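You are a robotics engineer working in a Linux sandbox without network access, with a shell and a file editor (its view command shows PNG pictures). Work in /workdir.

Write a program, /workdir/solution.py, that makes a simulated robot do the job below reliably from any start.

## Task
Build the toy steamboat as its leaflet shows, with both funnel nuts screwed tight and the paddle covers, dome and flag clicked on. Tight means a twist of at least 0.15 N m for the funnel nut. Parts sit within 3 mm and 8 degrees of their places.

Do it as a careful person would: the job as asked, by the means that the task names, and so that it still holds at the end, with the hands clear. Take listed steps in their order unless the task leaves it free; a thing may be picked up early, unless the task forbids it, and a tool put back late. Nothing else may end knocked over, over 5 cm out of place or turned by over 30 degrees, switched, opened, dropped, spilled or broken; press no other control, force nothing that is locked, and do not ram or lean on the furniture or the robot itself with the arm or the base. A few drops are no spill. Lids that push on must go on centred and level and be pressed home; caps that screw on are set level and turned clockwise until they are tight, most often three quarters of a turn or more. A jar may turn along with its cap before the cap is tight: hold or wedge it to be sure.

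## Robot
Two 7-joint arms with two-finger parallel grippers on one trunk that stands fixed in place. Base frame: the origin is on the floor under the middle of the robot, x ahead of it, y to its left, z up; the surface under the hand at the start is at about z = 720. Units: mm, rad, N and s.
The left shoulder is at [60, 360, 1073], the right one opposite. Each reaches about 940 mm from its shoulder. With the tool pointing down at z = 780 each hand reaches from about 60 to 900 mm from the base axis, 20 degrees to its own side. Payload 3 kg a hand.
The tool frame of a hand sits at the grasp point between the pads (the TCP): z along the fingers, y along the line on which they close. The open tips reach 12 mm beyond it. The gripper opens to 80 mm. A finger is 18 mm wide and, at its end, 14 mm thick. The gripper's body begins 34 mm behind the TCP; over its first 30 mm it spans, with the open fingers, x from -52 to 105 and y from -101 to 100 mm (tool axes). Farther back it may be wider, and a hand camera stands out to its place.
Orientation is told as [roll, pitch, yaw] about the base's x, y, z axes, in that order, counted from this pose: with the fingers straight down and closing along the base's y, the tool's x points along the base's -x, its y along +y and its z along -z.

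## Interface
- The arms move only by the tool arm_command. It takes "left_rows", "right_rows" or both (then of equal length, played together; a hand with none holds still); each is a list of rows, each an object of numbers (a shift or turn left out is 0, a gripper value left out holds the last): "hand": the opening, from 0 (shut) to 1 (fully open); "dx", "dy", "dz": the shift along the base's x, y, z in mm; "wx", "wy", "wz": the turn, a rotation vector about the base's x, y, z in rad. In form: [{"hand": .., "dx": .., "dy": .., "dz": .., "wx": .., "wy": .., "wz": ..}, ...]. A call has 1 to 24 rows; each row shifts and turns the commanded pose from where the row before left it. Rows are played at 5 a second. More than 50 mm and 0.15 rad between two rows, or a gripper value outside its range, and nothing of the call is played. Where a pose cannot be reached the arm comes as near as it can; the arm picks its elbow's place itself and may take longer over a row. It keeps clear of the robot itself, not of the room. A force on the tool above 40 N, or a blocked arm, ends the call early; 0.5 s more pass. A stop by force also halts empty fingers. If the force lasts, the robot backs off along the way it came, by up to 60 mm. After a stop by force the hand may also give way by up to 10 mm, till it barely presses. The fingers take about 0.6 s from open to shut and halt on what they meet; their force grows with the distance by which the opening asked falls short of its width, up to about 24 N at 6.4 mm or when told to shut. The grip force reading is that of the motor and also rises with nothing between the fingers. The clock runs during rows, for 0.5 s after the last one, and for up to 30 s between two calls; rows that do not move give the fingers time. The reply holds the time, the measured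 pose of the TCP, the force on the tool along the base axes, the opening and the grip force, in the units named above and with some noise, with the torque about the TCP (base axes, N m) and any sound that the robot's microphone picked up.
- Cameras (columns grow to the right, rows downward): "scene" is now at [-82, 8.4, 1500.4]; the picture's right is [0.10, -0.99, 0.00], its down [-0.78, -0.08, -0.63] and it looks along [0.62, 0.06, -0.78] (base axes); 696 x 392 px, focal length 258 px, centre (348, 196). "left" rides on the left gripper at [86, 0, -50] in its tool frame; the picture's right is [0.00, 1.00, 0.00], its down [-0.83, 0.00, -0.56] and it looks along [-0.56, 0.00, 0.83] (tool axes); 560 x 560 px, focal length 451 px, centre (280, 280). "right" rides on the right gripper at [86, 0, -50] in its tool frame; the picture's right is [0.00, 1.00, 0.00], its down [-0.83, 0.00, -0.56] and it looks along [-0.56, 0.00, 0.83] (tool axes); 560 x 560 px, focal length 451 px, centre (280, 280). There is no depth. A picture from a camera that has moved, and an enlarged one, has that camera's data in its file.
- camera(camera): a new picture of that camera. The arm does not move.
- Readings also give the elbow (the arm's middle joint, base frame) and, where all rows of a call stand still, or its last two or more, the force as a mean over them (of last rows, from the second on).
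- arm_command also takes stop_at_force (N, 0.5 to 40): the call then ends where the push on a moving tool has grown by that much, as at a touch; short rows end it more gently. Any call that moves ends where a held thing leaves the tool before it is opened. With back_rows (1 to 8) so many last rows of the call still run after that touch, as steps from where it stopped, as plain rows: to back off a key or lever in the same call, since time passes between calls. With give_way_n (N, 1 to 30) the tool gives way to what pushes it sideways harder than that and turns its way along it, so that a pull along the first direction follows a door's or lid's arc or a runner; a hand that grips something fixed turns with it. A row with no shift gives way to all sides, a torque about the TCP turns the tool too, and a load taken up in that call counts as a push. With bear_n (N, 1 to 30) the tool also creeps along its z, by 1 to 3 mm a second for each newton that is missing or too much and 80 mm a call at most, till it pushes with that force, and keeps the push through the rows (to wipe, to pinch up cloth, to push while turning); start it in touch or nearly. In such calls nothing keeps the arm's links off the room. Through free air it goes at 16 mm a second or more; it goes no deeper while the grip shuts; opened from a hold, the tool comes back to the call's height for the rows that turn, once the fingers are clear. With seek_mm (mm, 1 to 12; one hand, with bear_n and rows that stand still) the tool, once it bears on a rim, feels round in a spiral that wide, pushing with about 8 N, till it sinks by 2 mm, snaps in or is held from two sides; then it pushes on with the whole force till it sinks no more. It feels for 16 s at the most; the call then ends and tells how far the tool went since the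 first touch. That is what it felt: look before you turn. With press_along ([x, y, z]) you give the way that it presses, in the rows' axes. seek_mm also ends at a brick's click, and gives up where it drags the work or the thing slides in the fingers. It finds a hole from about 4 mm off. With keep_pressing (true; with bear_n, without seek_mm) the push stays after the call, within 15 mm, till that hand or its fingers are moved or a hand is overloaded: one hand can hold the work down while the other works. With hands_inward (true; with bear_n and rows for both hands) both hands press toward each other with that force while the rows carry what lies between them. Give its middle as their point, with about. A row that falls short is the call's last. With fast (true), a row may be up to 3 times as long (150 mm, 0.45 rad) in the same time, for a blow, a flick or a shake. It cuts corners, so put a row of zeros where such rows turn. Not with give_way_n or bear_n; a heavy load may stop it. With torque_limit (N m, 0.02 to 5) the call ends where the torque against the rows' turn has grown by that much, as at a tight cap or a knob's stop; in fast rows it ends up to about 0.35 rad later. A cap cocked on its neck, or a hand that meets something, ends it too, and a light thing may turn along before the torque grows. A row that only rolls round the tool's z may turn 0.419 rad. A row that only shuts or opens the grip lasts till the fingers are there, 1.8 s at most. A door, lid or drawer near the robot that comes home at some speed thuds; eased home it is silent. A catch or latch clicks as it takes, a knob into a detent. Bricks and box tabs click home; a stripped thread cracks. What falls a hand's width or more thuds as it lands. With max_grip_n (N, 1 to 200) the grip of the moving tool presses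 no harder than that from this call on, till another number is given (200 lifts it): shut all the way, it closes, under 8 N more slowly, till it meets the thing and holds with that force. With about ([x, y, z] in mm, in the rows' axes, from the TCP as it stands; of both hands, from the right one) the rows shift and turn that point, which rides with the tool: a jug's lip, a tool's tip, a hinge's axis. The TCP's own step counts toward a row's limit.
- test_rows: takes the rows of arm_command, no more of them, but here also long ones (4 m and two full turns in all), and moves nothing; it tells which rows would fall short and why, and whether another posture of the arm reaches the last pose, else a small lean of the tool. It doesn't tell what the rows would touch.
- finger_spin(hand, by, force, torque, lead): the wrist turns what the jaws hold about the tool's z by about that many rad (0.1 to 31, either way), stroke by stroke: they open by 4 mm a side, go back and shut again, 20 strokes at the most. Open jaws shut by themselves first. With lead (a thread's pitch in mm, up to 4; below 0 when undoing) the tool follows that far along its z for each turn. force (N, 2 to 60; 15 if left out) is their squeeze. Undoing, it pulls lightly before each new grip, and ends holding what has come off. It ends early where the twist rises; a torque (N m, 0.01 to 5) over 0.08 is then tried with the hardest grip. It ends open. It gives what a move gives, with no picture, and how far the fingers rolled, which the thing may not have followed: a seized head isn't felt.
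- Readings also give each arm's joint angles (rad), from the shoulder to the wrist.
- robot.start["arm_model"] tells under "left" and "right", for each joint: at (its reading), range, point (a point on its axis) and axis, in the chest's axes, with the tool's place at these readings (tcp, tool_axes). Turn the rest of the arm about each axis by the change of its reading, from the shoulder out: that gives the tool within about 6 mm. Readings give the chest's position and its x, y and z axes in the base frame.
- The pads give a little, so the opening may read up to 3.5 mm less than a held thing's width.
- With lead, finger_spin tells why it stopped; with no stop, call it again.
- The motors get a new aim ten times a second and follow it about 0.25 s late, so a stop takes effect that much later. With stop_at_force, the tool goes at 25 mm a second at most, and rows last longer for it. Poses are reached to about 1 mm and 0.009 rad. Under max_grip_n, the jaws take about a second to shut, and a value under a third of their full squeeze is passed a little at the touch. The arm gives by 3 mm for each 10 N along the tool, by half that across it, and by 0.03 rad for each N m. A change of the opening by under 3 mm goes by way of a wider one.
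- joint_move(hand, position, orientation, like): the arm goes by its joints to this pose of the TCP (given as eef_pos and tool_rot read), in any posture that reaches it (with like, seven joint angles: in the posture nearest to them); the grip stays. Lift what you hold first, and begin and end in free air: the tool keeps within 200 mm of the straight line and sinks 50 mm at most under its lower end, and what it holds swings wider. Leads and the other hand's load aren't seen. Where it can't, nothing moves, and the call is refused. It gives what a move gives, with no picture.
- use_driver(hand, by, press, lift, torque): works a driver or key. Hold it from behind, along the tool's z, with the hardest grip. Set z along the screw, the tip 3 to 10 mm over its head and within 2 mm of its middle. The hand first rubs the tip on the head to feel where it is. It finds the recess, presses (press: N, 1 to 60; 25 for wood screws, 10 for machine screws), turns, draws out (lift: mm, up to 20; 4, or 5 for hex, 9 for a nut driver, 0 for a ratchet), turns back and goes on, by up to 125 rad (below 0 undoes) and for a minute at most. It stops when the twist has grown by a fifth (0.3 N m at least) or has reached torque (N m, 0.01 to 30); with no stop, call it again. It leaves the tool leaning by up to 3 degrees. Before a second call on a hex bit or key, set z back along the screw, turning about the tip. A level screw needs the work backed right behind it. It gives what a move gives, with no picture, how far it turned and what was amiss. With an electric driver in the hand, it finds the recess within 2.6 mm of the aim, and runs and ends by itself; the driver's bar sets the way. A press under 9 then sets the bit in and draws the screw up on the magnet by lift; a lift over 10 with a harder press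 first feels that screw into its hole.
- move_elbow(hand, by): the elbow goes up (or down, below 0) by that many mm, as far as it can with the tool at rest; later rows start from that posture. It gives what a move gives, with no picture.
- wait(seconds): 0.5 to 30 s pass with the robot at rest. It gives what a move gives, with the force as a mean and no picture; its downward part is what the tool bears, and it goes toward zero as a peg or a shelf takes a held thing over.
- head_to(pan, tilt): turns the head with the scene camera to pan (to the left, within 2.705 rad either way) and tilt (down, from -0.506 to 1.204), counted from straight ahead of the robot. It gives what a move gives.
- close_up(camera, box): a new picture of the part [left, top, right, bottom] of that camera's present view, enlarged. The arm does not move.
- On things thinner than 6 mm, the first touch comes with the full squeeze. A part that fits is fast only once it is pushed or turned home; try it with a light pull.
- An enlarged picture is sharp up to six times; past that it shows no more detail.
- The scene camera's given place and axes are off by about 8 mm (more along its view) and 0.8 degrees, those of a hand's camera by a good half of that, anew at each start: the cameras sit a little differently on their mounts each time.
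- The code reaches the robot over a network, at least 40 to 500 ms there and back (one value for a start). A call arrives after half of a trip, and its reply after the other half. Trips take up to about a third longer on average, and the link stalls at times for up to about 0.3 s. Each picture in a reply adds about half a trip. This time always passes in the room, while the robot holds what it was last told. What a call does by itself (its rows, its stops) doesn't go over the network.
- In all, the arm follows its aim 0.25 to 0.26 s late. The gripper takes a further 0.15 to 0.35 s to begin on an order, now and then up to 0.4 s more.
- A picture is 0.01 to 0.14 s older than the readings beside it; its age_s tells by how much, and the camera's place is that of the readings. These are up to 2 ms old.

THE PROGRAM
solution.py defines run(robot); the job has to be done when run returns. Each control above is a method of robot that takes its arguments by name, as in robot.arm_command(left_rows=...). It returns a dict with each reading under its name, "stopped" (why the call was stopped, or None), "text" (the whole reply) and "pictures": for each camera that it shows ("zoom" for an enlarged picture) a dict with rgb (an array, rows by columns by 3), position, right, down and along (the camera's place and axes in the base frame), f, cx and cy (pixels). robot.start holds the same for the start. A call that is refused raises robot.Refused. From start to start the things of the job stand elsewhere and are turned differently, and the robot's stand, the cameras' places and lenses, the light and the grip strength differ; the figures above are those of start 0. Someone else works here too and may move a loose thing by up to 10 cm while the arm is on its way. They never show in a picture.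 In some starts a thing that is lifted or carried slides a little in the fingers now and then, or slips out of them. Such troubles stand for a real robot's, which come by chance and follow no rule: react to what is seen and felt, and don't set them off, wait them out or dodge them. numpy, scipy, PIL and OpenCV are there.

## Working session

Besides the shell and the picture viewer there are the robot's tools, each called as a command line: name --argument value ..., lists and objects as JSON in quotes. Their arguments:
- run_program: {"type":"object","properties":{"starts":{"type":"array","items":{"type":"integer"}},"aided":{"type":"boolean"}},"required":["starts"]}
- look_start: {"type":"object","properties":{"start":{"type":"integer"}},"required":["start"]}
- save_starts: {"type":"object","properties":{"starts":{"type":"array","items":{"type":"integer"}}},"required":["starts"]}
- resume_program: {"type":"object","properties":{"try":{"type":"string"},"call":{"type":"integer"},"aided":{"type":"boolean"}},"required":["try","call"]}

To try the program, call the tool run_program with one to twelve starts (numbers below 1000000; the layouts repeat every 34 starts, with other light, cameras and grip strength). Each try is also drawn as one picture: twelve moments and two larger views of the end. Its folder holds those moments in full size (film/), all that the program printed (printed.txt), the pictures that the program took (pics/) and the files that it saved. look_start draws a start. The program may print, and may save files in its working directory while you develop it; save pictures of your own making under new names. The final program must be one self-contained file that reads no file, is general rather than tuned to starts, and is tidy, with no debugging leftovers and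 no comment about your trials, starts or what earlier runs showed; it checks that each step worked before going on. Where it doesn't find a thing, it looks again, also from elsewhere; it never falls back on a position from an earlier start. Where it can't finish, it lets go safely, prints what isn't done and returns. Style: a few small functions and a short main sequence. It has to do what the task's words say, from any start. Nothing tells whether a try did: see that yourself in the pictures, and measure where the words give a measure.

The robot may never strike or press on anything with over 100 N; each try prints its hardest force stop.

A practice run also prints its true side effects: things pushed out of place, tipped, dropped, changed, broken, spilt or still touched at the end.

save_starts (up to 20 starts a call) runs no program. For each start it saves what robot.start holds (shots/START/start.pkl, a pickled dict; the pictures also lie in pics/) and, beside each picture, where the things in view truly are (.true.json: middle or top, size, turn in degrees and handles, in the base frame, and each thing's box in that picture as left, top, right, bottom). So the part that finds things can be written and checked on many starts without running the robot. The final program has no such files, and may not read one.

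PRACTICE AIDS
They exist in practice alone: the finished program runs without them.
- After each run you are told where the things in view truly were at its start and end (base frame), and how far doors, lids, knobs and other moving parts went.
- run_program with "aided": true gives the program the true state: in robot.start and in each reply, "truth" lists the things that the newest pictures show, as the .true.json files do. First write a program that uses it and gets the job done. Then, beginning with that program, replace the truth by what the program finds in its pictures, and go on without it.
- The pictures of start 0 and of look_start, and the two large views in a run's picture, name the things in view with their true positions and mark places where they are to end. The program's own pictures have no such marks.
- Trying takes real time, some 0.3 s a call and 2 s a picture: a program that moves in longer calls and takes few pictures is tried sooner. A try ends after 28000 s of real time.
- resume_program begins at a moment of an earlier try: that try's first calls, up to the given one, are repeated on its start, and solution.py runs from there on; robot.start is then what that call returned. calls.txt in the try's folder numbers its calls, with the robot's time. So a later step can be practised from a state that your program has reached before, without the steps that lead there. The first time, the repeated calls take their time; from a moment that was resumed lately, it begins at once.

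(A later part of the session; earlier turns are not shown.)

```bash
cd /workdir; cat src/d_arm.py src/e_plan.py
```

```text
# ---------------------------------------------------------------- the arms

class Trouble(Exception):
    """A step has not worked."""


FINGER = Shape(box(-9.5, 9.5, 0, 14, -12.5, 5, "hand"), box(-10.5, 10.5, 0, 25, 5, 35, "hand"))
CAMERA_IN_HAND = shift(-86, 0, 50) @ turn("y", -34.2)  # its -z is the line of sight
ROOM = 5  # by how much the open jaws are wider than a part, at least
GIVE = 0.5  # mm by which the hand yields to a newton


def hand_pose(reply, side):
    return pose(reply[side + "_eef_pos"], Rotation.from_euler("xyz", reply[side + "_tool_rot"]).as_matrix())


class Arm:
    """One arm with its hand and camera. Poses are those of the hand, in the hull's frame."""

    def __init__(self, robot, side, frame):
        self.robot, self.side, self.sign = robot, side, 1 if side == "left" else -1
        self.camera, self.shoulder = Camera(robot, side, frame), np.array([60, 360 * self.sign, 1073])
        self.sight, self.refused, self.heard = 1.0, [], ""
        self.note(robot.start)

    def note(self, reply):
        """Takes in the readings. They, and the aim that the motors were last given, are in the base frame."""
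        self.reading, self.opening = hand_pose(reply, self.side), reply[self.side + "_opening"]
        self.wound = np.abs(reply[self.side + "_joint angles"])[[2, 4]].max() > 0.9
        force = np.array(reply[self.side + "_force"])
        self.pressing = norm(force) > 3.5
        self.aim = pose(-GIVE * force * self.pressing) @ self.reading
        self.heard += reply.get("heard") or ""
        return reply["stopped"]

    @property
    def T(self):
        return inv(self.camera.frame) @ self.reading

    @property
    def parking(self):
        return inv(self.camera.frame) @ shift(380, 600 * self.sign, 1080) @ turn("z", -20 * self.sign)

    @property
    def home(self):
        return shift(-150 * self.sign, -130, 220) @ turn("z", 90 - 45 * self.sign)

    def fingers(self, width=0):
        return [(FINGER, self.T @ turn("z", a) @ shift(y=max(self.opening, width) / 2)) for a in (0, 180)]

    def yaw(self, T):
        """For a pose in the base frame: the yaw in the middle of the wrist's range, and the twist from there."""
        x, y, _ = T[:3, 3] + 200 * T[:3, 2] - self.shoulder
        middle = np.arctan2(y, x) - self.sign * np.pi / 4
        return middle, (np.arctan2(T[1, 0] - T[0, 1], T[0, 0] + T[1, 1]) - middle + np.pi) % (2 * np.pi) - np.pi

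    def strain(self, T):
        """How awkward a pose is for this arm; infinite where it is out of reach."""
        lean = angle(UP, T[:3, 2])
        if lean > 66 or abs(T[2, 1]) > 0.45 or any(norm((T - U) * [40, 40, 40, 1]) < 12 for U in self.refused):
            return np.inf
        T = self.camera.frame @ T
        twist, change = abs(np.degrees(self.yaw(T)[1])), angle(T[:3, 0], self.reading[:3, 0])
        way = self.shoulder - apply(T, 207 * UP)
        reach = norm(way - 88 * unit(way - T[:3, 2] * (way @ T[:3, 2])))
        if twist > 160 or not 225 < reach < 715:
            return np.inf
        return (twist / 150) ** 4 + lean / 60 + max(0, 300 - reach, reach - 620) / 50 + min(change, 20) / 80

    def path(self, poses, mm, radians):
        """The poses with steps between them, turning the way that the wrist can go."""
        stops = [np.r_[T[:3, 3], lean_of(T)[:2], sum(self.yaw(T))] for T in self.camera.frame @ poses]
        path = [poses[0]]
        for a, b in zip(stops, stops[1:]):
            count = int(max(norm((b - a)[:3]) / mm, (norm((b - a)[3:5]) + abs(b - a)[5]) / radians)) + 1
            for p in np.linspace(a, b, count + 1)[1:]:
                path.append(inv(self.camera.frame) @ nudge(np.r_[p[:5], 0]) @ turn("z", np.degrees(p[5])))
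        return path

    def rows(self, poses, mm, radians):
        path = self.camera.frame @ self.path([inv(self.camera.frame) @ self.aim, *poses], mm, radians)
        steps = [np.r_[B[:3, 3] - A[:3, 3], step_of(B @ inv(A))[3:]] for A, B in zip(path, path[1:])]
        return [dict(zip(("dx", "dy", "dz", "wx", "wy", "wz"), step.tolist())) for step in steps]

    def reaches(self, *poses):
        reply = self.robot.test_rows(**{self.side + "_rows": self.rows(poses, 600, 1.5)})
        return self.side + " hand would fall short" not in reply

    def manages(self, *stages):
        """Whether the arm gets through these lists of poses; if not, it refuses the end of the first that fails."""
        if self.reaches(*chain(*stages)):
            return True
        self.refused += [stage[-1] for k, stage in enumerate(stages, 1) if not self.reaches(*chain(*stages[:k]))][:1]
        return False

    def command(self, rows, goal=None, **options):
        """Plays rows that lead to a goal; returns why they were stopped, if they were."""
        for k in range(0, len(rows), 24):
            if stopped := self.note(self.robot.arm_command(**{self.side + "_rows": rows[k:k + 24]}, **options)):
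                return stopped
        # A single arrival is off by chance; only a part of its error is worth making up for.
        if goal is not None and (self.pressing or apart(goal, self.T) < 3):
            self.aim = self.camera.frame @ goal @ nudge(0.35 * step_of(inv(goal) @ self.T) * (not self.pressing))

    def move(self, *poses, opening=None):
        rows = self.rows(poses, 45, 0.14)
        if opening is not None:
            rows[0]["hand"] = min(opening / 80, 1)
        stopped = self.command(rows + [{}], poses[-1])
        if stopped or apart(self.T, poses[-1]) > 8:
            raise Trouble(f"the {self.side} arm did not arrive: {stopped or 'it fell short'}")

    def swing(self, T):
        """Goes by the joints to a pose high over the table, ending with the elbow up."""
        T = self.camera.frame @ T
        x, y, _ = T[:3, 3] - self.shoulder
        self.note(self.robot.joint_move(hand=self.side, position=T[:3, 3].tolist(),
                                        orientation=Rotation.from_matrix(T[:3, :3]).as_euler("xyz").tolist(),
                                        like=[float(-self.sign * np.arctan2(y, x)), 0, 0, 2.3, 0, 1, -0.8]))

    def ease(self):
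        """Stops pressing."""
        if self.pressing:
            self.command(self.rows([self.T], 4, 0.05) + [{}], self.T)

    def feel(self, T, force, mm=4):
        """Goes gently to a pose, or till it touches something; returns whether it did."""
        touched = bool(self.command(self.rows([T], mm, 0.05), T, stop_at_force=force)) or self.pressing
        self.ease()
        return touched

    def centre(self, T):
        """Goes gently to a pose, and tries again while it is off sideways; returns whether it touched something."""
        for _ in range(5):
            if self.feel(T, 5):
                return True
            if norm((self.T - T)[:2, 3]) < 0.55:
                break
        return False

    def seek(self):
        """Feels round for the hole under what the hand holds."""
        self.command([{}] * 3, bear_n=8, seek_mm=3, press_along=[0, 0, -1])
        self.ease()

    def grip(self, opening):
        self.command([{"hand": min(opening / 80, 1)}, {}, {}], inv(self.camera.frame) @ self.aim)

    def screw(self):
        """Turns what the jaws hold clockwise for a while; returns whether it has come tight."""
        stopped = self.note(self.robot.finger_spin(hand=self.side, by=25, force=20, torque=0.25, lead=1.8))
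        return "torque" in (stopped or "")


# ---------------------------------------------------------------- planning grasps and paths

PITCHES = [0] + [sign * a for a in (12, 25, 40, 52, 64, 90, 116, 132, 150) for sign in (1, -1)]


def hand_boxes(opening):
    """The half of the hand on its +y side, as the low and the high corners of boxes."""
    w = opening / 2
    boxes = np.array([(-9, w, -12, 9, w + 14, 4), (-9, w, 4, 9, w + 17, 9), (-9, w, 9, 9, w + 20.5, 15),
                      (-10, w, 15, 10, w + 25, 35), (-20, 0, 34.5, 20, 100, 105), (20, 0, 44.5, 54, 17, 105),
                      (-107, 0, 49, -73, 14, 95), (-77, 0, 69, -20, 6, 95), (-50, 0, 105, 50, 100, 300)])
    return boxes[:, :3], boxes[:, 3:]


def gap(T, opening, cloud):
    """How near the hand at pose T comes to the points, up to 20 mm."""
    low, high = hand_boxes(opening)
    points = apply(inv(T), cloud).astype(np.float32)
    points[:, 1] = abs(points[:, 1])
    points = points[((points > low.min(0) - 20) & (points < high.max(0) + 20)).all(1)][:, None]
    return norm(np.maximum(np.maximum(low - points, points - high), 0), axis=2).min(initial=20)


def near(cloud, T):
    return cloud[(norm(cloud[:, :2] - T[:2, 3], axis=1) < 190) & (cloud[:, 2] > T[2, 3] - 30)]


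def clearance(points):
    """How near the points come to the floor."""
    return (points[:, 2] - floor_under(points)).min(initial=100)


def height(T, opening):
    """How near the hand at pose T comes to the floor."""
    low, high = hand_boxes(opening)
    corners = np.concatenate([np.where(pick, low, high) for pick in product((0, 1), (0, 1), [1])])
    return clearance(apply(T, np.r_[corners, corners * [1, -1, 1]]))


@cache
def grasps(kind):
    """The hand's poses in the part's frame, as (cost, pose, width), the best first."""
    found = []
    for rank, (pinch, width) in enumerate(kind.pinches):
        for pitch, yaw in product(PITCHES, (0, 180) if kind.spins == 1 else [0]):
            grasp = pinch @ turn("z", yaw) @ turn("y", pitch) @ shift(z=8)
            if (abs(pitch) <= 90 or not kind.flips) and gap(grasp, width + ROOM + 2, kind.shape.cloud) > 2:
                found.append((0.3 * rank + abs(pitch) / 20, grasp, width))
    return sorted(found, key=lambda grasp: grasp[0])


def twins(kind, T):
    """The poses in which a part would look as it does at T, apart from flips."""
    if kind.spins:
        return [T @ turn("z", a) for a in range(0, 360, 360 // kind.spins)]
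    x, y, _ = T[2, :3] if abs(T[2, 2]) < 0.999 else T[0, :3]
    return [T @ turn("z", np.degrees(np.arctan2(y, x)) + a) for a in range(0, 360, 15)]


def astray(kind, T, seat):
    """How far a part at pose T is from its pose in the seat, as a share of what is let pass."""
    tilt, spin = (angle(T[:3, k], seat[:3, k]) for k in (2, 0))
    degrees = max(min(tilt, 180 - tilt) if kind.flips else tilt, (0, spin, min(spin, 180 - spin))[kind.spins])
    return max(norm(apply(T - seat, kind.shape.middle)) / 2.7, degrees / 6.5)


def best_hold(arm, grasp, width, poses, cloud, slide, limit=np.inf):
    """Of a part's poses the one where the hand has the most ease and room: (cost, part's pose, hand's rise)."""
    best, opening = (limit, None, 0), width + ROOM
    for strain, T in sorted(((arm.strain(T @ grasp), T) for T in poses), key=lambda s: s[0]):
        for rise in np.arange(slide, -1, -1) if strain + 0.15 < best[0] else ():
            hand = shift(z=rise) @ T @ grasp
            if height(hand, opening) < 1 or (room := gap(hand, opening, cloud)) < 0.7:
                break
            cost = strain + rise / 4 + 1.5 / room
            if cost < best[0] and gap(hand @ shift(z=25), opening, cloud) > 0.7:
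                best = cost, T, rise
    return best if best[1] is not None else (np.inf, None, 0)


def free_spots(part, cloud):
    """The places on the board with the most room round them for a part, the nearer ones first."""
    radius = norm(part.kind.shape.corners[:, :2], axis=1).max()
    round_it = np.array(list(product((-radius, radius), (-radius, radius), [0])))
    spots = [p for p in product(range(-220, 301, 20), range(-210, 61, 20), [BOARD])
             if (floor_under(p + round_it) == BOARD).all()]
    room = cKDTree(cloud[cloud[:, 2] > BOARD + 2, :2]).query(np.array(spots)[:, :2])[0] - radius
    order = np.argsort(norm(spots - part.T[:3, 3], axis=1) / 20 - np.minimum(room, 65))
    return [spots[k] for k in order[:4] if room[k] > 8]


def best_rest(arm, kind, grasp, width, spots, cloud, limit=np.inf):
    """Where to stand a part that is held so, as nearly as it will sit in its seat: (cost, part's pose)."""
    wanted = angle(UP, next(seat for seat in SEATS if seat.kind is kind).T[:3, 2])
    attitudes = [pose(R=(turn("y", lean) @ inv(grasp))[:3, :3]) for lean in range(-64, 65)]
    tilts = np.array([abs(angle(UP, A[:3, 2]) - wanted) for A in attitudes])
    for k in sorted(range(tilts.argmin() % 6, len(tilts), 6), key=lambda k: tilts[k]):
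        corners = apply(attitudes[k], kind.shape.corners)
        standing = pose(-np.r_[corners.mean(0)[:2], corners[:, 2].min()]) @ attitudes[k]
        poses = [pose(spot) @ turn("z", a) @ standing for spot in spots for a in range(0, 360, 30)]
        cost, T, _ = best_hold(arm, grasp, width, poses, cloud, 0, limit - tilts[k] / 6)
        if T is not None:
            return cost + tilts[k] / 6, T
    return np.inf, None


def jaws(T, width, cloud):
    """How wide to open round a part: as wide as there is room for."""
    enough = min(gap(T, width + ROOM, cloud), 4)
    return next(width + more for more in (16, 12, 8, ROOM) if gap(T, width + more, cloud) >= enough)


def viewpoint(point, distance, yaw, tilt):
    """The hand's pose that turns its camera to a point, from this far and tilted so far from straight down."""
    return pose(point) @ turn("yz", (-tilt, yaw)) @ shift(z=distance) @ inv(CAMERA_IN_HAND)


def raised(T, z):
    return shift(z=max(0, z - T[2, 3])) @ T


def lookout(arm, point, opening, cloud, other=None):
    """A free pose from which the hand's camera sees a point from near, and from another side than from `other`."""
    def sight(T):
        return unit((T @ CAMERA_IN_HAND)[:3, 3] - point)

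    def cost(T):
        turning = 0 if other is None else angle(T[:3, 0], other[:3, 0])
        return min(arm.strain(T), 50) + T[2, 3] / 60 + turning / 100

    poses = [viewpoint(point, *how) for how in product((150, 190, 250), range(0, 360, 15), (34, 55))]
    poses = sorted((T for T in poses if other is None or angle(sight(T), sight(other)) > 29), key=cost)
    return next((T for T in poses if min(gap(T, opening, cloud), height(T, opening)) > 14), poses[0])


def route(arm, goal, opening, cloud, load):
    """The lowest way to the goal that keeps the hand, and the points that it carries, clear of the cloud."""
    start, tree = arm.T, cKDTree(cloud)

    def clear(T):
        carried = apply(T, load)
        return (height(T, opening) > 12 and clearance(carried) > 10 and gap(T, opening, cloud) > 12
                and np.isinf(tree.query(carried, distance_upper_bound=10)[0]).all())

    for a, b in sorted(product(range(0, 301, 30), repeat=2), key=lambda z: sum(z) + max(z) / 9):
        way = [raised(start, a), raised(goal, b)]
        if min(a - start[2, 3], b - goal[2, 3]) > -30 and all(map(clear, arm.path(way, 20, 0.15)[1:-1])):
            return way + [goal]
    return [raised(start, 300), raised(goal, 300), goal]
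```

```bash
cd /workdir; cat src/f_job.py
```

```text
# ---------------------------------------------------------------- the table

@dataclass(eq=False)
class Part:
    kind: Kind
    T: np.ndarray
    seat: Seat = None  # once it is seen to sit there

    @property
    def middle(self):
        return apply(self.T, self.kind.shape.middle)


class Table:
    """What is known of the things on the table, and the looks that tell it."""

    def __init__(self, robot):
        frame = shift(600, 0, 764) @ turn("z", -90)
        self.robot, self.head = robot, Camera(robot, "scene", frame)
        self.arms = [Arm(robot, side, frame) for side in ("right", "left")]
        self.hull, self.parts, self.leaflet = Part(HULL, np.eye(4)), [], None
        self.busy = None  # the arm that is over the table
        self.held = self.grasp = self.width = None  # its part, its pose in the part's frame, the width it pinches

    def loose(self):
        return [part for part in self.parts if not part.seat]

    def missing(self, kind):
        return sum(seat.kind is kind for seat in SEATS) - sum(part.kind is kind for part in self.parts)

    def at(self, seat):
        return self.hull.T @ seat.T

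    def things(self, *but):
        parts = [(part.kind.shape, part.T) for part in (self.hull, *self.parts) if part not in but]
        return [(LEAFLET.shape, self.leaflet), (HOLDERS, np.eye(4))] + parts

    def cloud(self, *but):
        return np.concatenate([apply(T, shape.cloud[::9 if shape is LEAFLET.shape else 1])
                               for shape, T in self.things(*but)])

    def way(self, arm, goal, opening=None):
        load = apply(inv(self.grasp), self.held.kind.shape.cloud[::3]) if self.held else np.zeros((0, 3))
        return route(arm, goal, max(arm.opening, opening or 0), self.cloud(self.held), load)

    def unwind(self, arm, goal):
        """Takes a hand up, and by the joints to a goal, for an arm winds itself up as it follows rows."""
        way = self.way(arm, arm.home)
        arm.command(arm.rows(way if arm.reaches(*way) else [raised(arm.T, 220)], 45, 0.14))
        arm.swing(goal)

    def use(self, arm):
        """Makes room for an arm, or with None for the head's view."""
        if self.busy not in (None, arm):
            self.unwind(self.busy, self.busy.parking)
        self.busy = arm

    def travel(self, arm, goal, opening=None):
        self.use(arm)
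        if not arm.reaches(*(way := self.way(arm, goal, opening))):
            self.unwind(arm, arm.home)
            if not arm.manages(way := self.way(arm, goal, opening)):
                raise Trouble(f"the {arm.side} arm does not reach that far")
        arm.move(*way, opening=opening)

    def block(self, views, *but):
        """Tells the views which known things may hide others."""
        for view in views:
            view.blockers = [b for b in view.blockers if b[0] is FINGER] + [(PLATE, np.eye(4))] + self.things(*but)
        return views

    def look(self, arm):
        view = arm.camera.look()
        view.blockers = arm.fingers(self.width if self.held else 0)
        return view

    def look_from(self, arm, poses, opening=None):
        return [self.travel(arm, T, opening) or self.look(arm) for T in poses]

    def find_hull(self):
        for arm in self.arms:
            arm.move(arm.parking)
        self.robot.head_to(pan=0, tilt=0.8)
        head, wide = self.head, self.head.look()
        head.tint = np.full(3, 150 / np.median(wide.rgb.max(2)))
        for x, y in ((0, 0), (-300, 0), (300, 0), (0, -150), (0, 200)):
            view = head.close_up(wide, list(product((x - 400, x + 400), (y - 220, y + 230), [-15])))
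            spots = [pose(view.ground(pixel, 0)) for _, _, pixel in strongest(seeds(view, HULL))[:3]]
            found = [recognise(view, HULL, [T @ turn("z", a) @ shift(-40) for a in range(0, 360, 12)]) for T in spots]
            if found and strongest(found)[0][0] > 0.35:
                break
        else:
            raise Trouble("the hull is not in sight")
        head.frame = head.frame @ strongest(found)[0][1]
        head.calibrate([view], FIXTURES, (6, 4, 3, 2, 1.2, 1))
        head.balance([view])
        for arm in self.arms:
            arm.camera.frame = head.frame
        view = head.close_up(wide, list(product((-400, 450), (60, 330), (TABLE, 120))))
        stands = [shift(x, 150, TABLE) @ turn("z", a) for a in range(-28, 29, 4) for x in (-40, 80)]
        self.leaflet = recognise(view, LEAFLET, stands, (2, 2, 0.01, 0.01, 0.01, 1))[1]
        self.leaflet[1, 3] = max(self.leaflet[1, 3], 122)  # It stands clear of the board.

    def calibrate(self, arm):
        """Shows the hull to a hand's camera from several sides."""
        camera, views, offsets = arm.camera, [], []
        for x, distance, yaw, tilt in ((40, 340, 5, 35), (20, 290, 80, 50), (40, 320, 165, 20), (20, 230, 90, 10)):
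            views += self.look_from(arm, [viewpoint((x, 0, 0), distance, 90 - arm.sign * yaw, tilt)], opening=80)
            offsets.append((arm.reading @ CAMERA_IN_HAND - views[-1].told)[:3, 3])
        camera.offset = np.mean(offsets, 0)
        self.block(views, self.hull)
        _, T = fit(views[:1], HULL.shape, np.eye(4), (20, 14, 10, 7, 5), (25, 25, 10, 0.01, 0.01, 0.03))
        camera.frame = camera.frame @ T
        arm.sight = camera.calibrate(views, HULL.shape, (8, 6, 4, 3, 1.5, 0.8, 0.5, 0.4))
        camera.balance(self.block(views))

    def collect(self, views):
        """Finds the loose parts anew in these views; those on the hull and those that they don't show are kept."""
        old = [part for part in self.loose() if floor_under(part.middle[None])[0] < 0]
        self.parts = [part for part in self.parts if part not in old]
        for kind in SEARCH_ORDER:
            if missing := self.missing(kind):
                self.parts += [Part(kind, T) for _, T in search(self.block(views), kind, missing)]
        for part in old:
            if self.missing(part.kind) and all(norm(part.middle - other.middle) > 20 for other in self.loose()):
                self.parts.append(part)

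    def survey(self):
        """Looks the table over with the head's camera."""
        self.use(None)
        wide = self.head.look()
        self.collect([self.head.close_up(wide, list(product((x, x + 380), (y, y + 290), (TABLE, -10))))
                      for x in (-470, -160, 150) for y in (-310, -70)])

    def sweep(self):
        """Looks the table over with the hands' cameras."""
        views = []
        for x, y in product((350, 130, -90, -310), (-180, 70)):
            arm = self.arms[x < 0]
            poses = [viewpoint((x, y, BOARD), 340, yaw, tilt) for yaw in range(0, 360, 30) for tilt in (15, 25)]
            views += self.look_from(arm, [min(poses, key=arm.strain)], opening=80)
        self.collect(views)

    def refit(self, views, part):
        """Brings a loose part's pose up to date from near views; raises if the part is not there."""
        found = locate(self.block(views, part), part.kind, part.T)
        if found is None:
            self.parts.remove(part)
            raise Trouble(f"the {part.kind.name} is no longer where it was")
        sunk = -clearance(apply(found, part.kind.shape.corners))
        part.T = shift(z=sunk if 0 < sunk < 4 else 0) @ found

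    def follow_hull(self, views):
        """Sees where the hull, which has some play in its cradle, has got to with all that sits on it."""
        freedom = (1, 1, 0.05, 1e-4, 1e-4, 0.006)
        self.hull.T = fit(self.block(views, self.hull), HULL.shape, self.hull.T, (2, 1.2, 0.8, 0.5), freedom)[1]
        for part in self.parts:
            part.T = self.at(part.seat) if part.seat else part.T

    def inspect(self, views, part, seat):
        """Sees whether a part sits in its seat; raises, with its pose brought up to date, if not."""
        self.follow_hull(views)
        shape, end = part.kind.shape, self.at(seat)
        support, T = fit(self.block(views, part), shape, end, (1.5, 0.8, 0.5), (1, 1, 1, 0.02, 0.02, 0.05))
        better, U = strongest(pin_down(views, shape, start) for start in (T, part.T))[0]
        part.T, part.seat = U if better > max(support + 0.04, 0.35) else T, None
        if max(support, better) < 0.22:
            self.refit(views, part)
        if astray(part.kind, part.T, end) > (2 if seat.fastening else 1):
            raise Trouble(f"the {part.kind.name} does not sit right")
        part.T, part.seat = end, seat


# ---------------------------------------------------------------- the job

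@dataclass
class Plan:
    """An arm takes a part that lies at `start` and sets it down in a seat or aside; take and put are its poses."""
    arm: Arm
    width: float
    start: np.ndarray
    take: np.ndarray
    put: np.ndarray
    seat: Seat


class Job(Table):
    """The steps that are done on the table."""

    def open_seats(self):
        return [seat for seat in SEATS if all(part.seat is not seat for part in self.parts)]

    def tried(self, step, *arguments):
        """Does a step; if it meets trouble, tells that and returns None."""
        try:
            return step(*arguments)
        except (Trouble, self.robot.Refused) as trouble:
            print(trouble)

    def plan(self, part, seat, *gone):
        """The easiest way to take a part to its seat or, with no seat, to stand it on a free spot; or None."""
        kind, best, cheapest, cloud = part.kind, None, np.inf, self.cloud(part, *gone)
        here, there = near(cloud, part.T), near(cloud, seat.T) if seat else free_spots(part, cloud)
        flips = [part.T, part.T @ about(kind.shape.middle, turn("x", 180))][:1 + kind.flips]
        starts = [T for flip in flips for T in twins(kind, flip)]
        for (cost, grasp, width), arm in product(grasps(kind), self.arms):
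            cost += 0.3 * (arm is not self.busy) + 12 * max(0, 0.55 - arm.sight)
            if cost > cheapest or seat and seat.fastening == "screw" and grasp[2, 2] < 0.999:
                continue
            take, start, rise = best_hold(arm, grasp, width, starts, here, 4, cheapest - cost)
            if start is None:
                continue
            hand, limit = shift(z=rise) @ start @ grasp, cheapest - cost - take
            grasp = inv(start) @ hand
            if seat:
                put, end, rise = best_hold(arm, grasp, width, twins(kind, self.at(seat)), there, seat.slide, limit)
            else:
                (put, end), rise = best_rest(arm, kind, grasp, width, there, cloud, limit), 0
            if end is not None:
                cheapest, best = cost + take + put, Plan(arm, width, start, hand, shift(z=rise) @ end @ grasp, seat)
        return best

    def approach(self, part, seat):
        """Brings a hand over a part and sees it from there; returns the plan, or None if no grasp has room."""
        seen = []
        for _ in range(12):
            plan = seat and self.plan(part, seat) or self.plan(part, None)
            if not plan and seen:
                return None
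            arm = plan.arm if plan else self.arms[int(part.middle[0] < 20)]
            opening = jaws(plan.take, plan.width, self.cloud(part)) if plan else 80
            hover = plan.take @ shift(z=50) if plan else lookout(arm, part.middle, opening, self.cloud())
            if arm in seen and (apart(arm.T, hover) < 18 or seen.count(arm) > 1):
                self.travel(arm, hover, opening)
                return plan
            self.use(arm)
            if arm.wound and not seen:
                self.unwind(arm, arm.home)
            side = lookout(arm, part.middle, opening, self.cloud(), hover)
            stages = [[hover, plan.take], [raised(plan.take, 90), raised(plan.put, 130), plan.put]] if plan else []
            if arm.manages([side], *stages):
                self.refit(self.look_from(arm, [side, hover], opening), part)
                seen.append(arm)
        raise Trouble(f"no hand gets over the {part.kind.name}")

    def in_the_way(self, part):
        """The loose neighbour that most likely leaves no room round a part."""
        others = sorted(self.loose(), key=lambda other: norm(other.middle - part.middle))[1:4]
        others = [other for other in others if self.plan(part, None, other)] or others
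        if not others or norm(others[0].middle - part.middle) > 150:
            raise Trouble(f"there is no way to grasp the {part.kind.name}")
        return others[0]

    def take(self, part, plan):
        arm, hand, opening = plan.arm, plan.take, plan.arm.opening
        if (arm.centre(hand @ shift(z=30)) or arm.centre(hand)) and apart(arm.T, hand) > 3:
            arm.refused.append(hand)
            raise Trouble(f"the hand met something on its way to the {part.kind.name}")
        # The jaws will centre the part and square it.
        self.grasp = inv(plan.start) @ hand @ nudge(step_of(inv(hand) @ arm.T) * [1, 0, 1, 0, 1, 0])
        arm.grip(0)
        if not -5 < arm.opening - plan.width < 2.5 or arm.feel(shift(z=35) @ arm.T, 7, mm=5) and arm.opening > 3:
            arm.grip(opening)
            raise Trouble(f"the {part.kind.name} could not be picked up")
        self.held, self.width = part, plan.width
        self.check_jaws()

    def check_jaws(self):
        if self.busy.opening < max(self.width - 9, 0.6 * self.width):
            part, self.held = self.held, None
            self.parts.remove(part)
            raise Trouble(f"the {part.kind.name} slipped out of the fingers")

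    def check_grasp(self):
        """Sees how the held part now sits between the fingers, and where the hull is under it."""
        self.check_jaws()
        arm, part = self.busy, self.held
        views = self.block([self.look(arm)], part)
        self.grasp = grasp_seen(views[0], part.kind, arm.T, self.grasp)
        part.T = arm.T @ inv(self.grasp)
        self.follow_hull(views)

    def hover(self, seat):
        """Carries the held part to just over its seat; returns its pose in the seat and how high to let it go."""
        arm = self.busy
        for count in range(5):
            ends, cloud = twins(seat.kind, self.at(seat)), near(self.cloud(self.held), seat.T)
            _, end, rise = best_hold(arm, self.grasp, self.width, ends, cloud, seat.slide)
            off_axis = self.grasp[2, 2] < 0.996 or norm(self.grasp[:2, 3]) > 2.5
            if end is None or off_axis and seat.fastening == "screw":
                raise Trouble(f"the {seat.kind.name} sits askew in the fingers")
            over = shift(z=max(seat.lead, rise) + 16) @ end @ self.grasp
            if count and apart(arm.T, over) < 7:
                return end, rise
            self.travel(arm, over)
            self.check_grasp()
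        raise Trouble(f"the {seat.kind.name} keeps shifting in the fingers")

    def lower(self, seat, end, rise):
        """Feels the held part on to its mate and down; returns whether it went in."""
        arm, home = self.busy, end @ self.grasp
        enough = home[2, 3] + {"screw": 12.2, "click": 3.2, "": rise + 2.5}[seat.fastening]
        arm.centre(shift(z=max(seat.lead + 3, rise)) @ home)
        for may_seek in (True, False):
            while (before := arm.T[2, 3]) > enough or before > home[2, 3] + rise + 1 and not seat.fastening:
                arm.feel(shift(z=rise or -3) @ home, 5, mm=2.5)
                self.check_jaws()
                if arm.T[2, 3] > before - 1:
                    break
            if arm.T[2, 3] < enough:
                return True
            if may_seek:
                arm.seek()
                home[:2, 3] = arm.T[:2, 3]
        return False

    def click(self):
        """Presses the held part home; returns whether it is fast."""
        arm = self.busy
        for force in (12, 22):
            arm.feel(shift(z=-16) @ arm.T, force, mm=1.5)
            if "snap" in arm.heard:
                return True
        return arm.feel(shift(z=8) @ arm.T, 4, mm=1.5)

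    def screw(self, seat):
        """Turns the held nut down its stud; returns whether it came tight."""
        tight = any(self.busy.screw() for _ in range(6))
        self.grasp = inv(self.at(seat)) @ self.busy.T
        return tight

    def let_go(self):
        """Opens the jaws and draws the hand back gently."""
        arm, part, self.held = self.busy, self.held, None
        part.T = arm.T @ inv(self.grasp)
        arm.grip(jaws(arm.T, self.width, self.cloud(part)))
        arm.feel(arm.T @ shift(z=20), 6, mm=3)
        arm.move(arm.T @ shift(z=30))

    def mount(self, seat):
        """Puts the held part in its seat, fastens it and sees that it sits right."""
        arm, part = self.busy, self.held
        for _ in range(3):
            arm.heard = ""
            end, rise = self.hover(seat)
            if self.lower(seat, end, rise) and (seat.fastening != "click" or self.click()):
                break
            arm.feel(shift(z=end[2, 3] + seat.lead + 10 - (arm.T @ inv(self.grasp))[2, 3]) @ arm.T, 12)
        else:
            raise Trouble(f"the {part.kind.name} does not go home")
        slack = seat.fastening == "screw" and not self.screw(seat)
        self.let_go()
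        views = [self.look(arm)] + self.look_from(arm, [lookout(arm, part.middle, arm.opening, self.cloud(), arm.T)])
        if slack:
            self.refit(views, part)
            raise Trouble(f"the {part.kind.name} does not come tight")
        self.inspect(views, part, seat)

    def set_aside(self):
        """Stands the held part on a free spot or, failing that, lowers it where it is."""
        arm, part, cloud = self.busy, self.held, self.cloud(self.held)
        _, end = best_rest(arm, part.kind, self.grasp, self.width, free_spots(part, cloud), cloud)
        if end is not None:
            self.tried(self.travel, arm, shift(z=25) @ end @ self.grasp)
        self.check_jaws()
        arm.feel(shift(z=TABLE - arm.T[2, 3]) @ arm.T, 4, mm=2.5)
        self.let_go()

    def recover(self):
        """Gets the busy hand empty and clear of things after a trouble."""
        if self.busy:
            self.busy.ease()
            self.busy.feel(raised(self.busy.T, min(self.busy.T[2, 3] + 40, 120)), 10, mm=5)
        if self.held:
            self.check_jaws()
            self.set_aside()

    def advance(self, seat):
        """Mounts a part in the seat, or else stands it or what is in its way elsewhere; raises at a trouble."""
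        parts = [part for part in self.loose() if part.kind is seat.kind]
        if not parts:
            raise Trouble(f"the {seat.kind.name} is not in sight")
        part = min(parts, key=lambda part: norm(part.middle - seat.T[:3, 3]))
        plan = self.approach(part, seat) or self.approach(part := self.in_the_way(part), None)
        if not plan:
            raise Trouble(f"there is no room round the {seat.kind.name}")
        self.take(part, plan)
        self.mount(seat) if plan.seat else self.set_aside()
        return True

    def place(self, seat):
        """Gets a part into a seat, looking the table over after each trouble; returns whether it sits there."""
        looks = cycle([self.survey, self.survey, self.sweep])
        for arm in self.arms:
            arm.refused = []
        for _ in range(14):
            if not self.tried(self.advance, seat):
                self.tried(self.recover)
                self.tried(next(looks))
            if seat not in self.open_seats():
                return True
        return False

    def review(self):
        """Looks once more at the parts that nothing holds down; returns whether they all still sit."""
        arm = max(self.arms, key=lambda arm: arm.sight)
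        views = self.look_from(arm, [viewpoint((50, 0, 30), 290, yaw, 30) for yaw in (55, 125)], opening=80)
        for part in [part for part in self.parts if part.kind in (DUCK, DOME, FLAG, BUOYS[-1])]:
            self.tried(self.inspect, views, part, part.seat)
        return not self.open_seats()

    def build(self):
        self.find_hull()
        self.survey()
        for arm in self.arms:
            self.calibrate(arm)
        for _ in range(2):
            if not all(map(self.place, self.open_seats())) or self.review():
                break


def run(robot):
    job = Job(robot)
    job.tried(job.build)
    if job.held:
        job.tried(job.recover)
    job.tried(job.use, None)
    left = [seat.kind.name for seat in job.open_seats()]
    print("Not done: " + ", ".join(left) if left else "The steamboat is built.")
```

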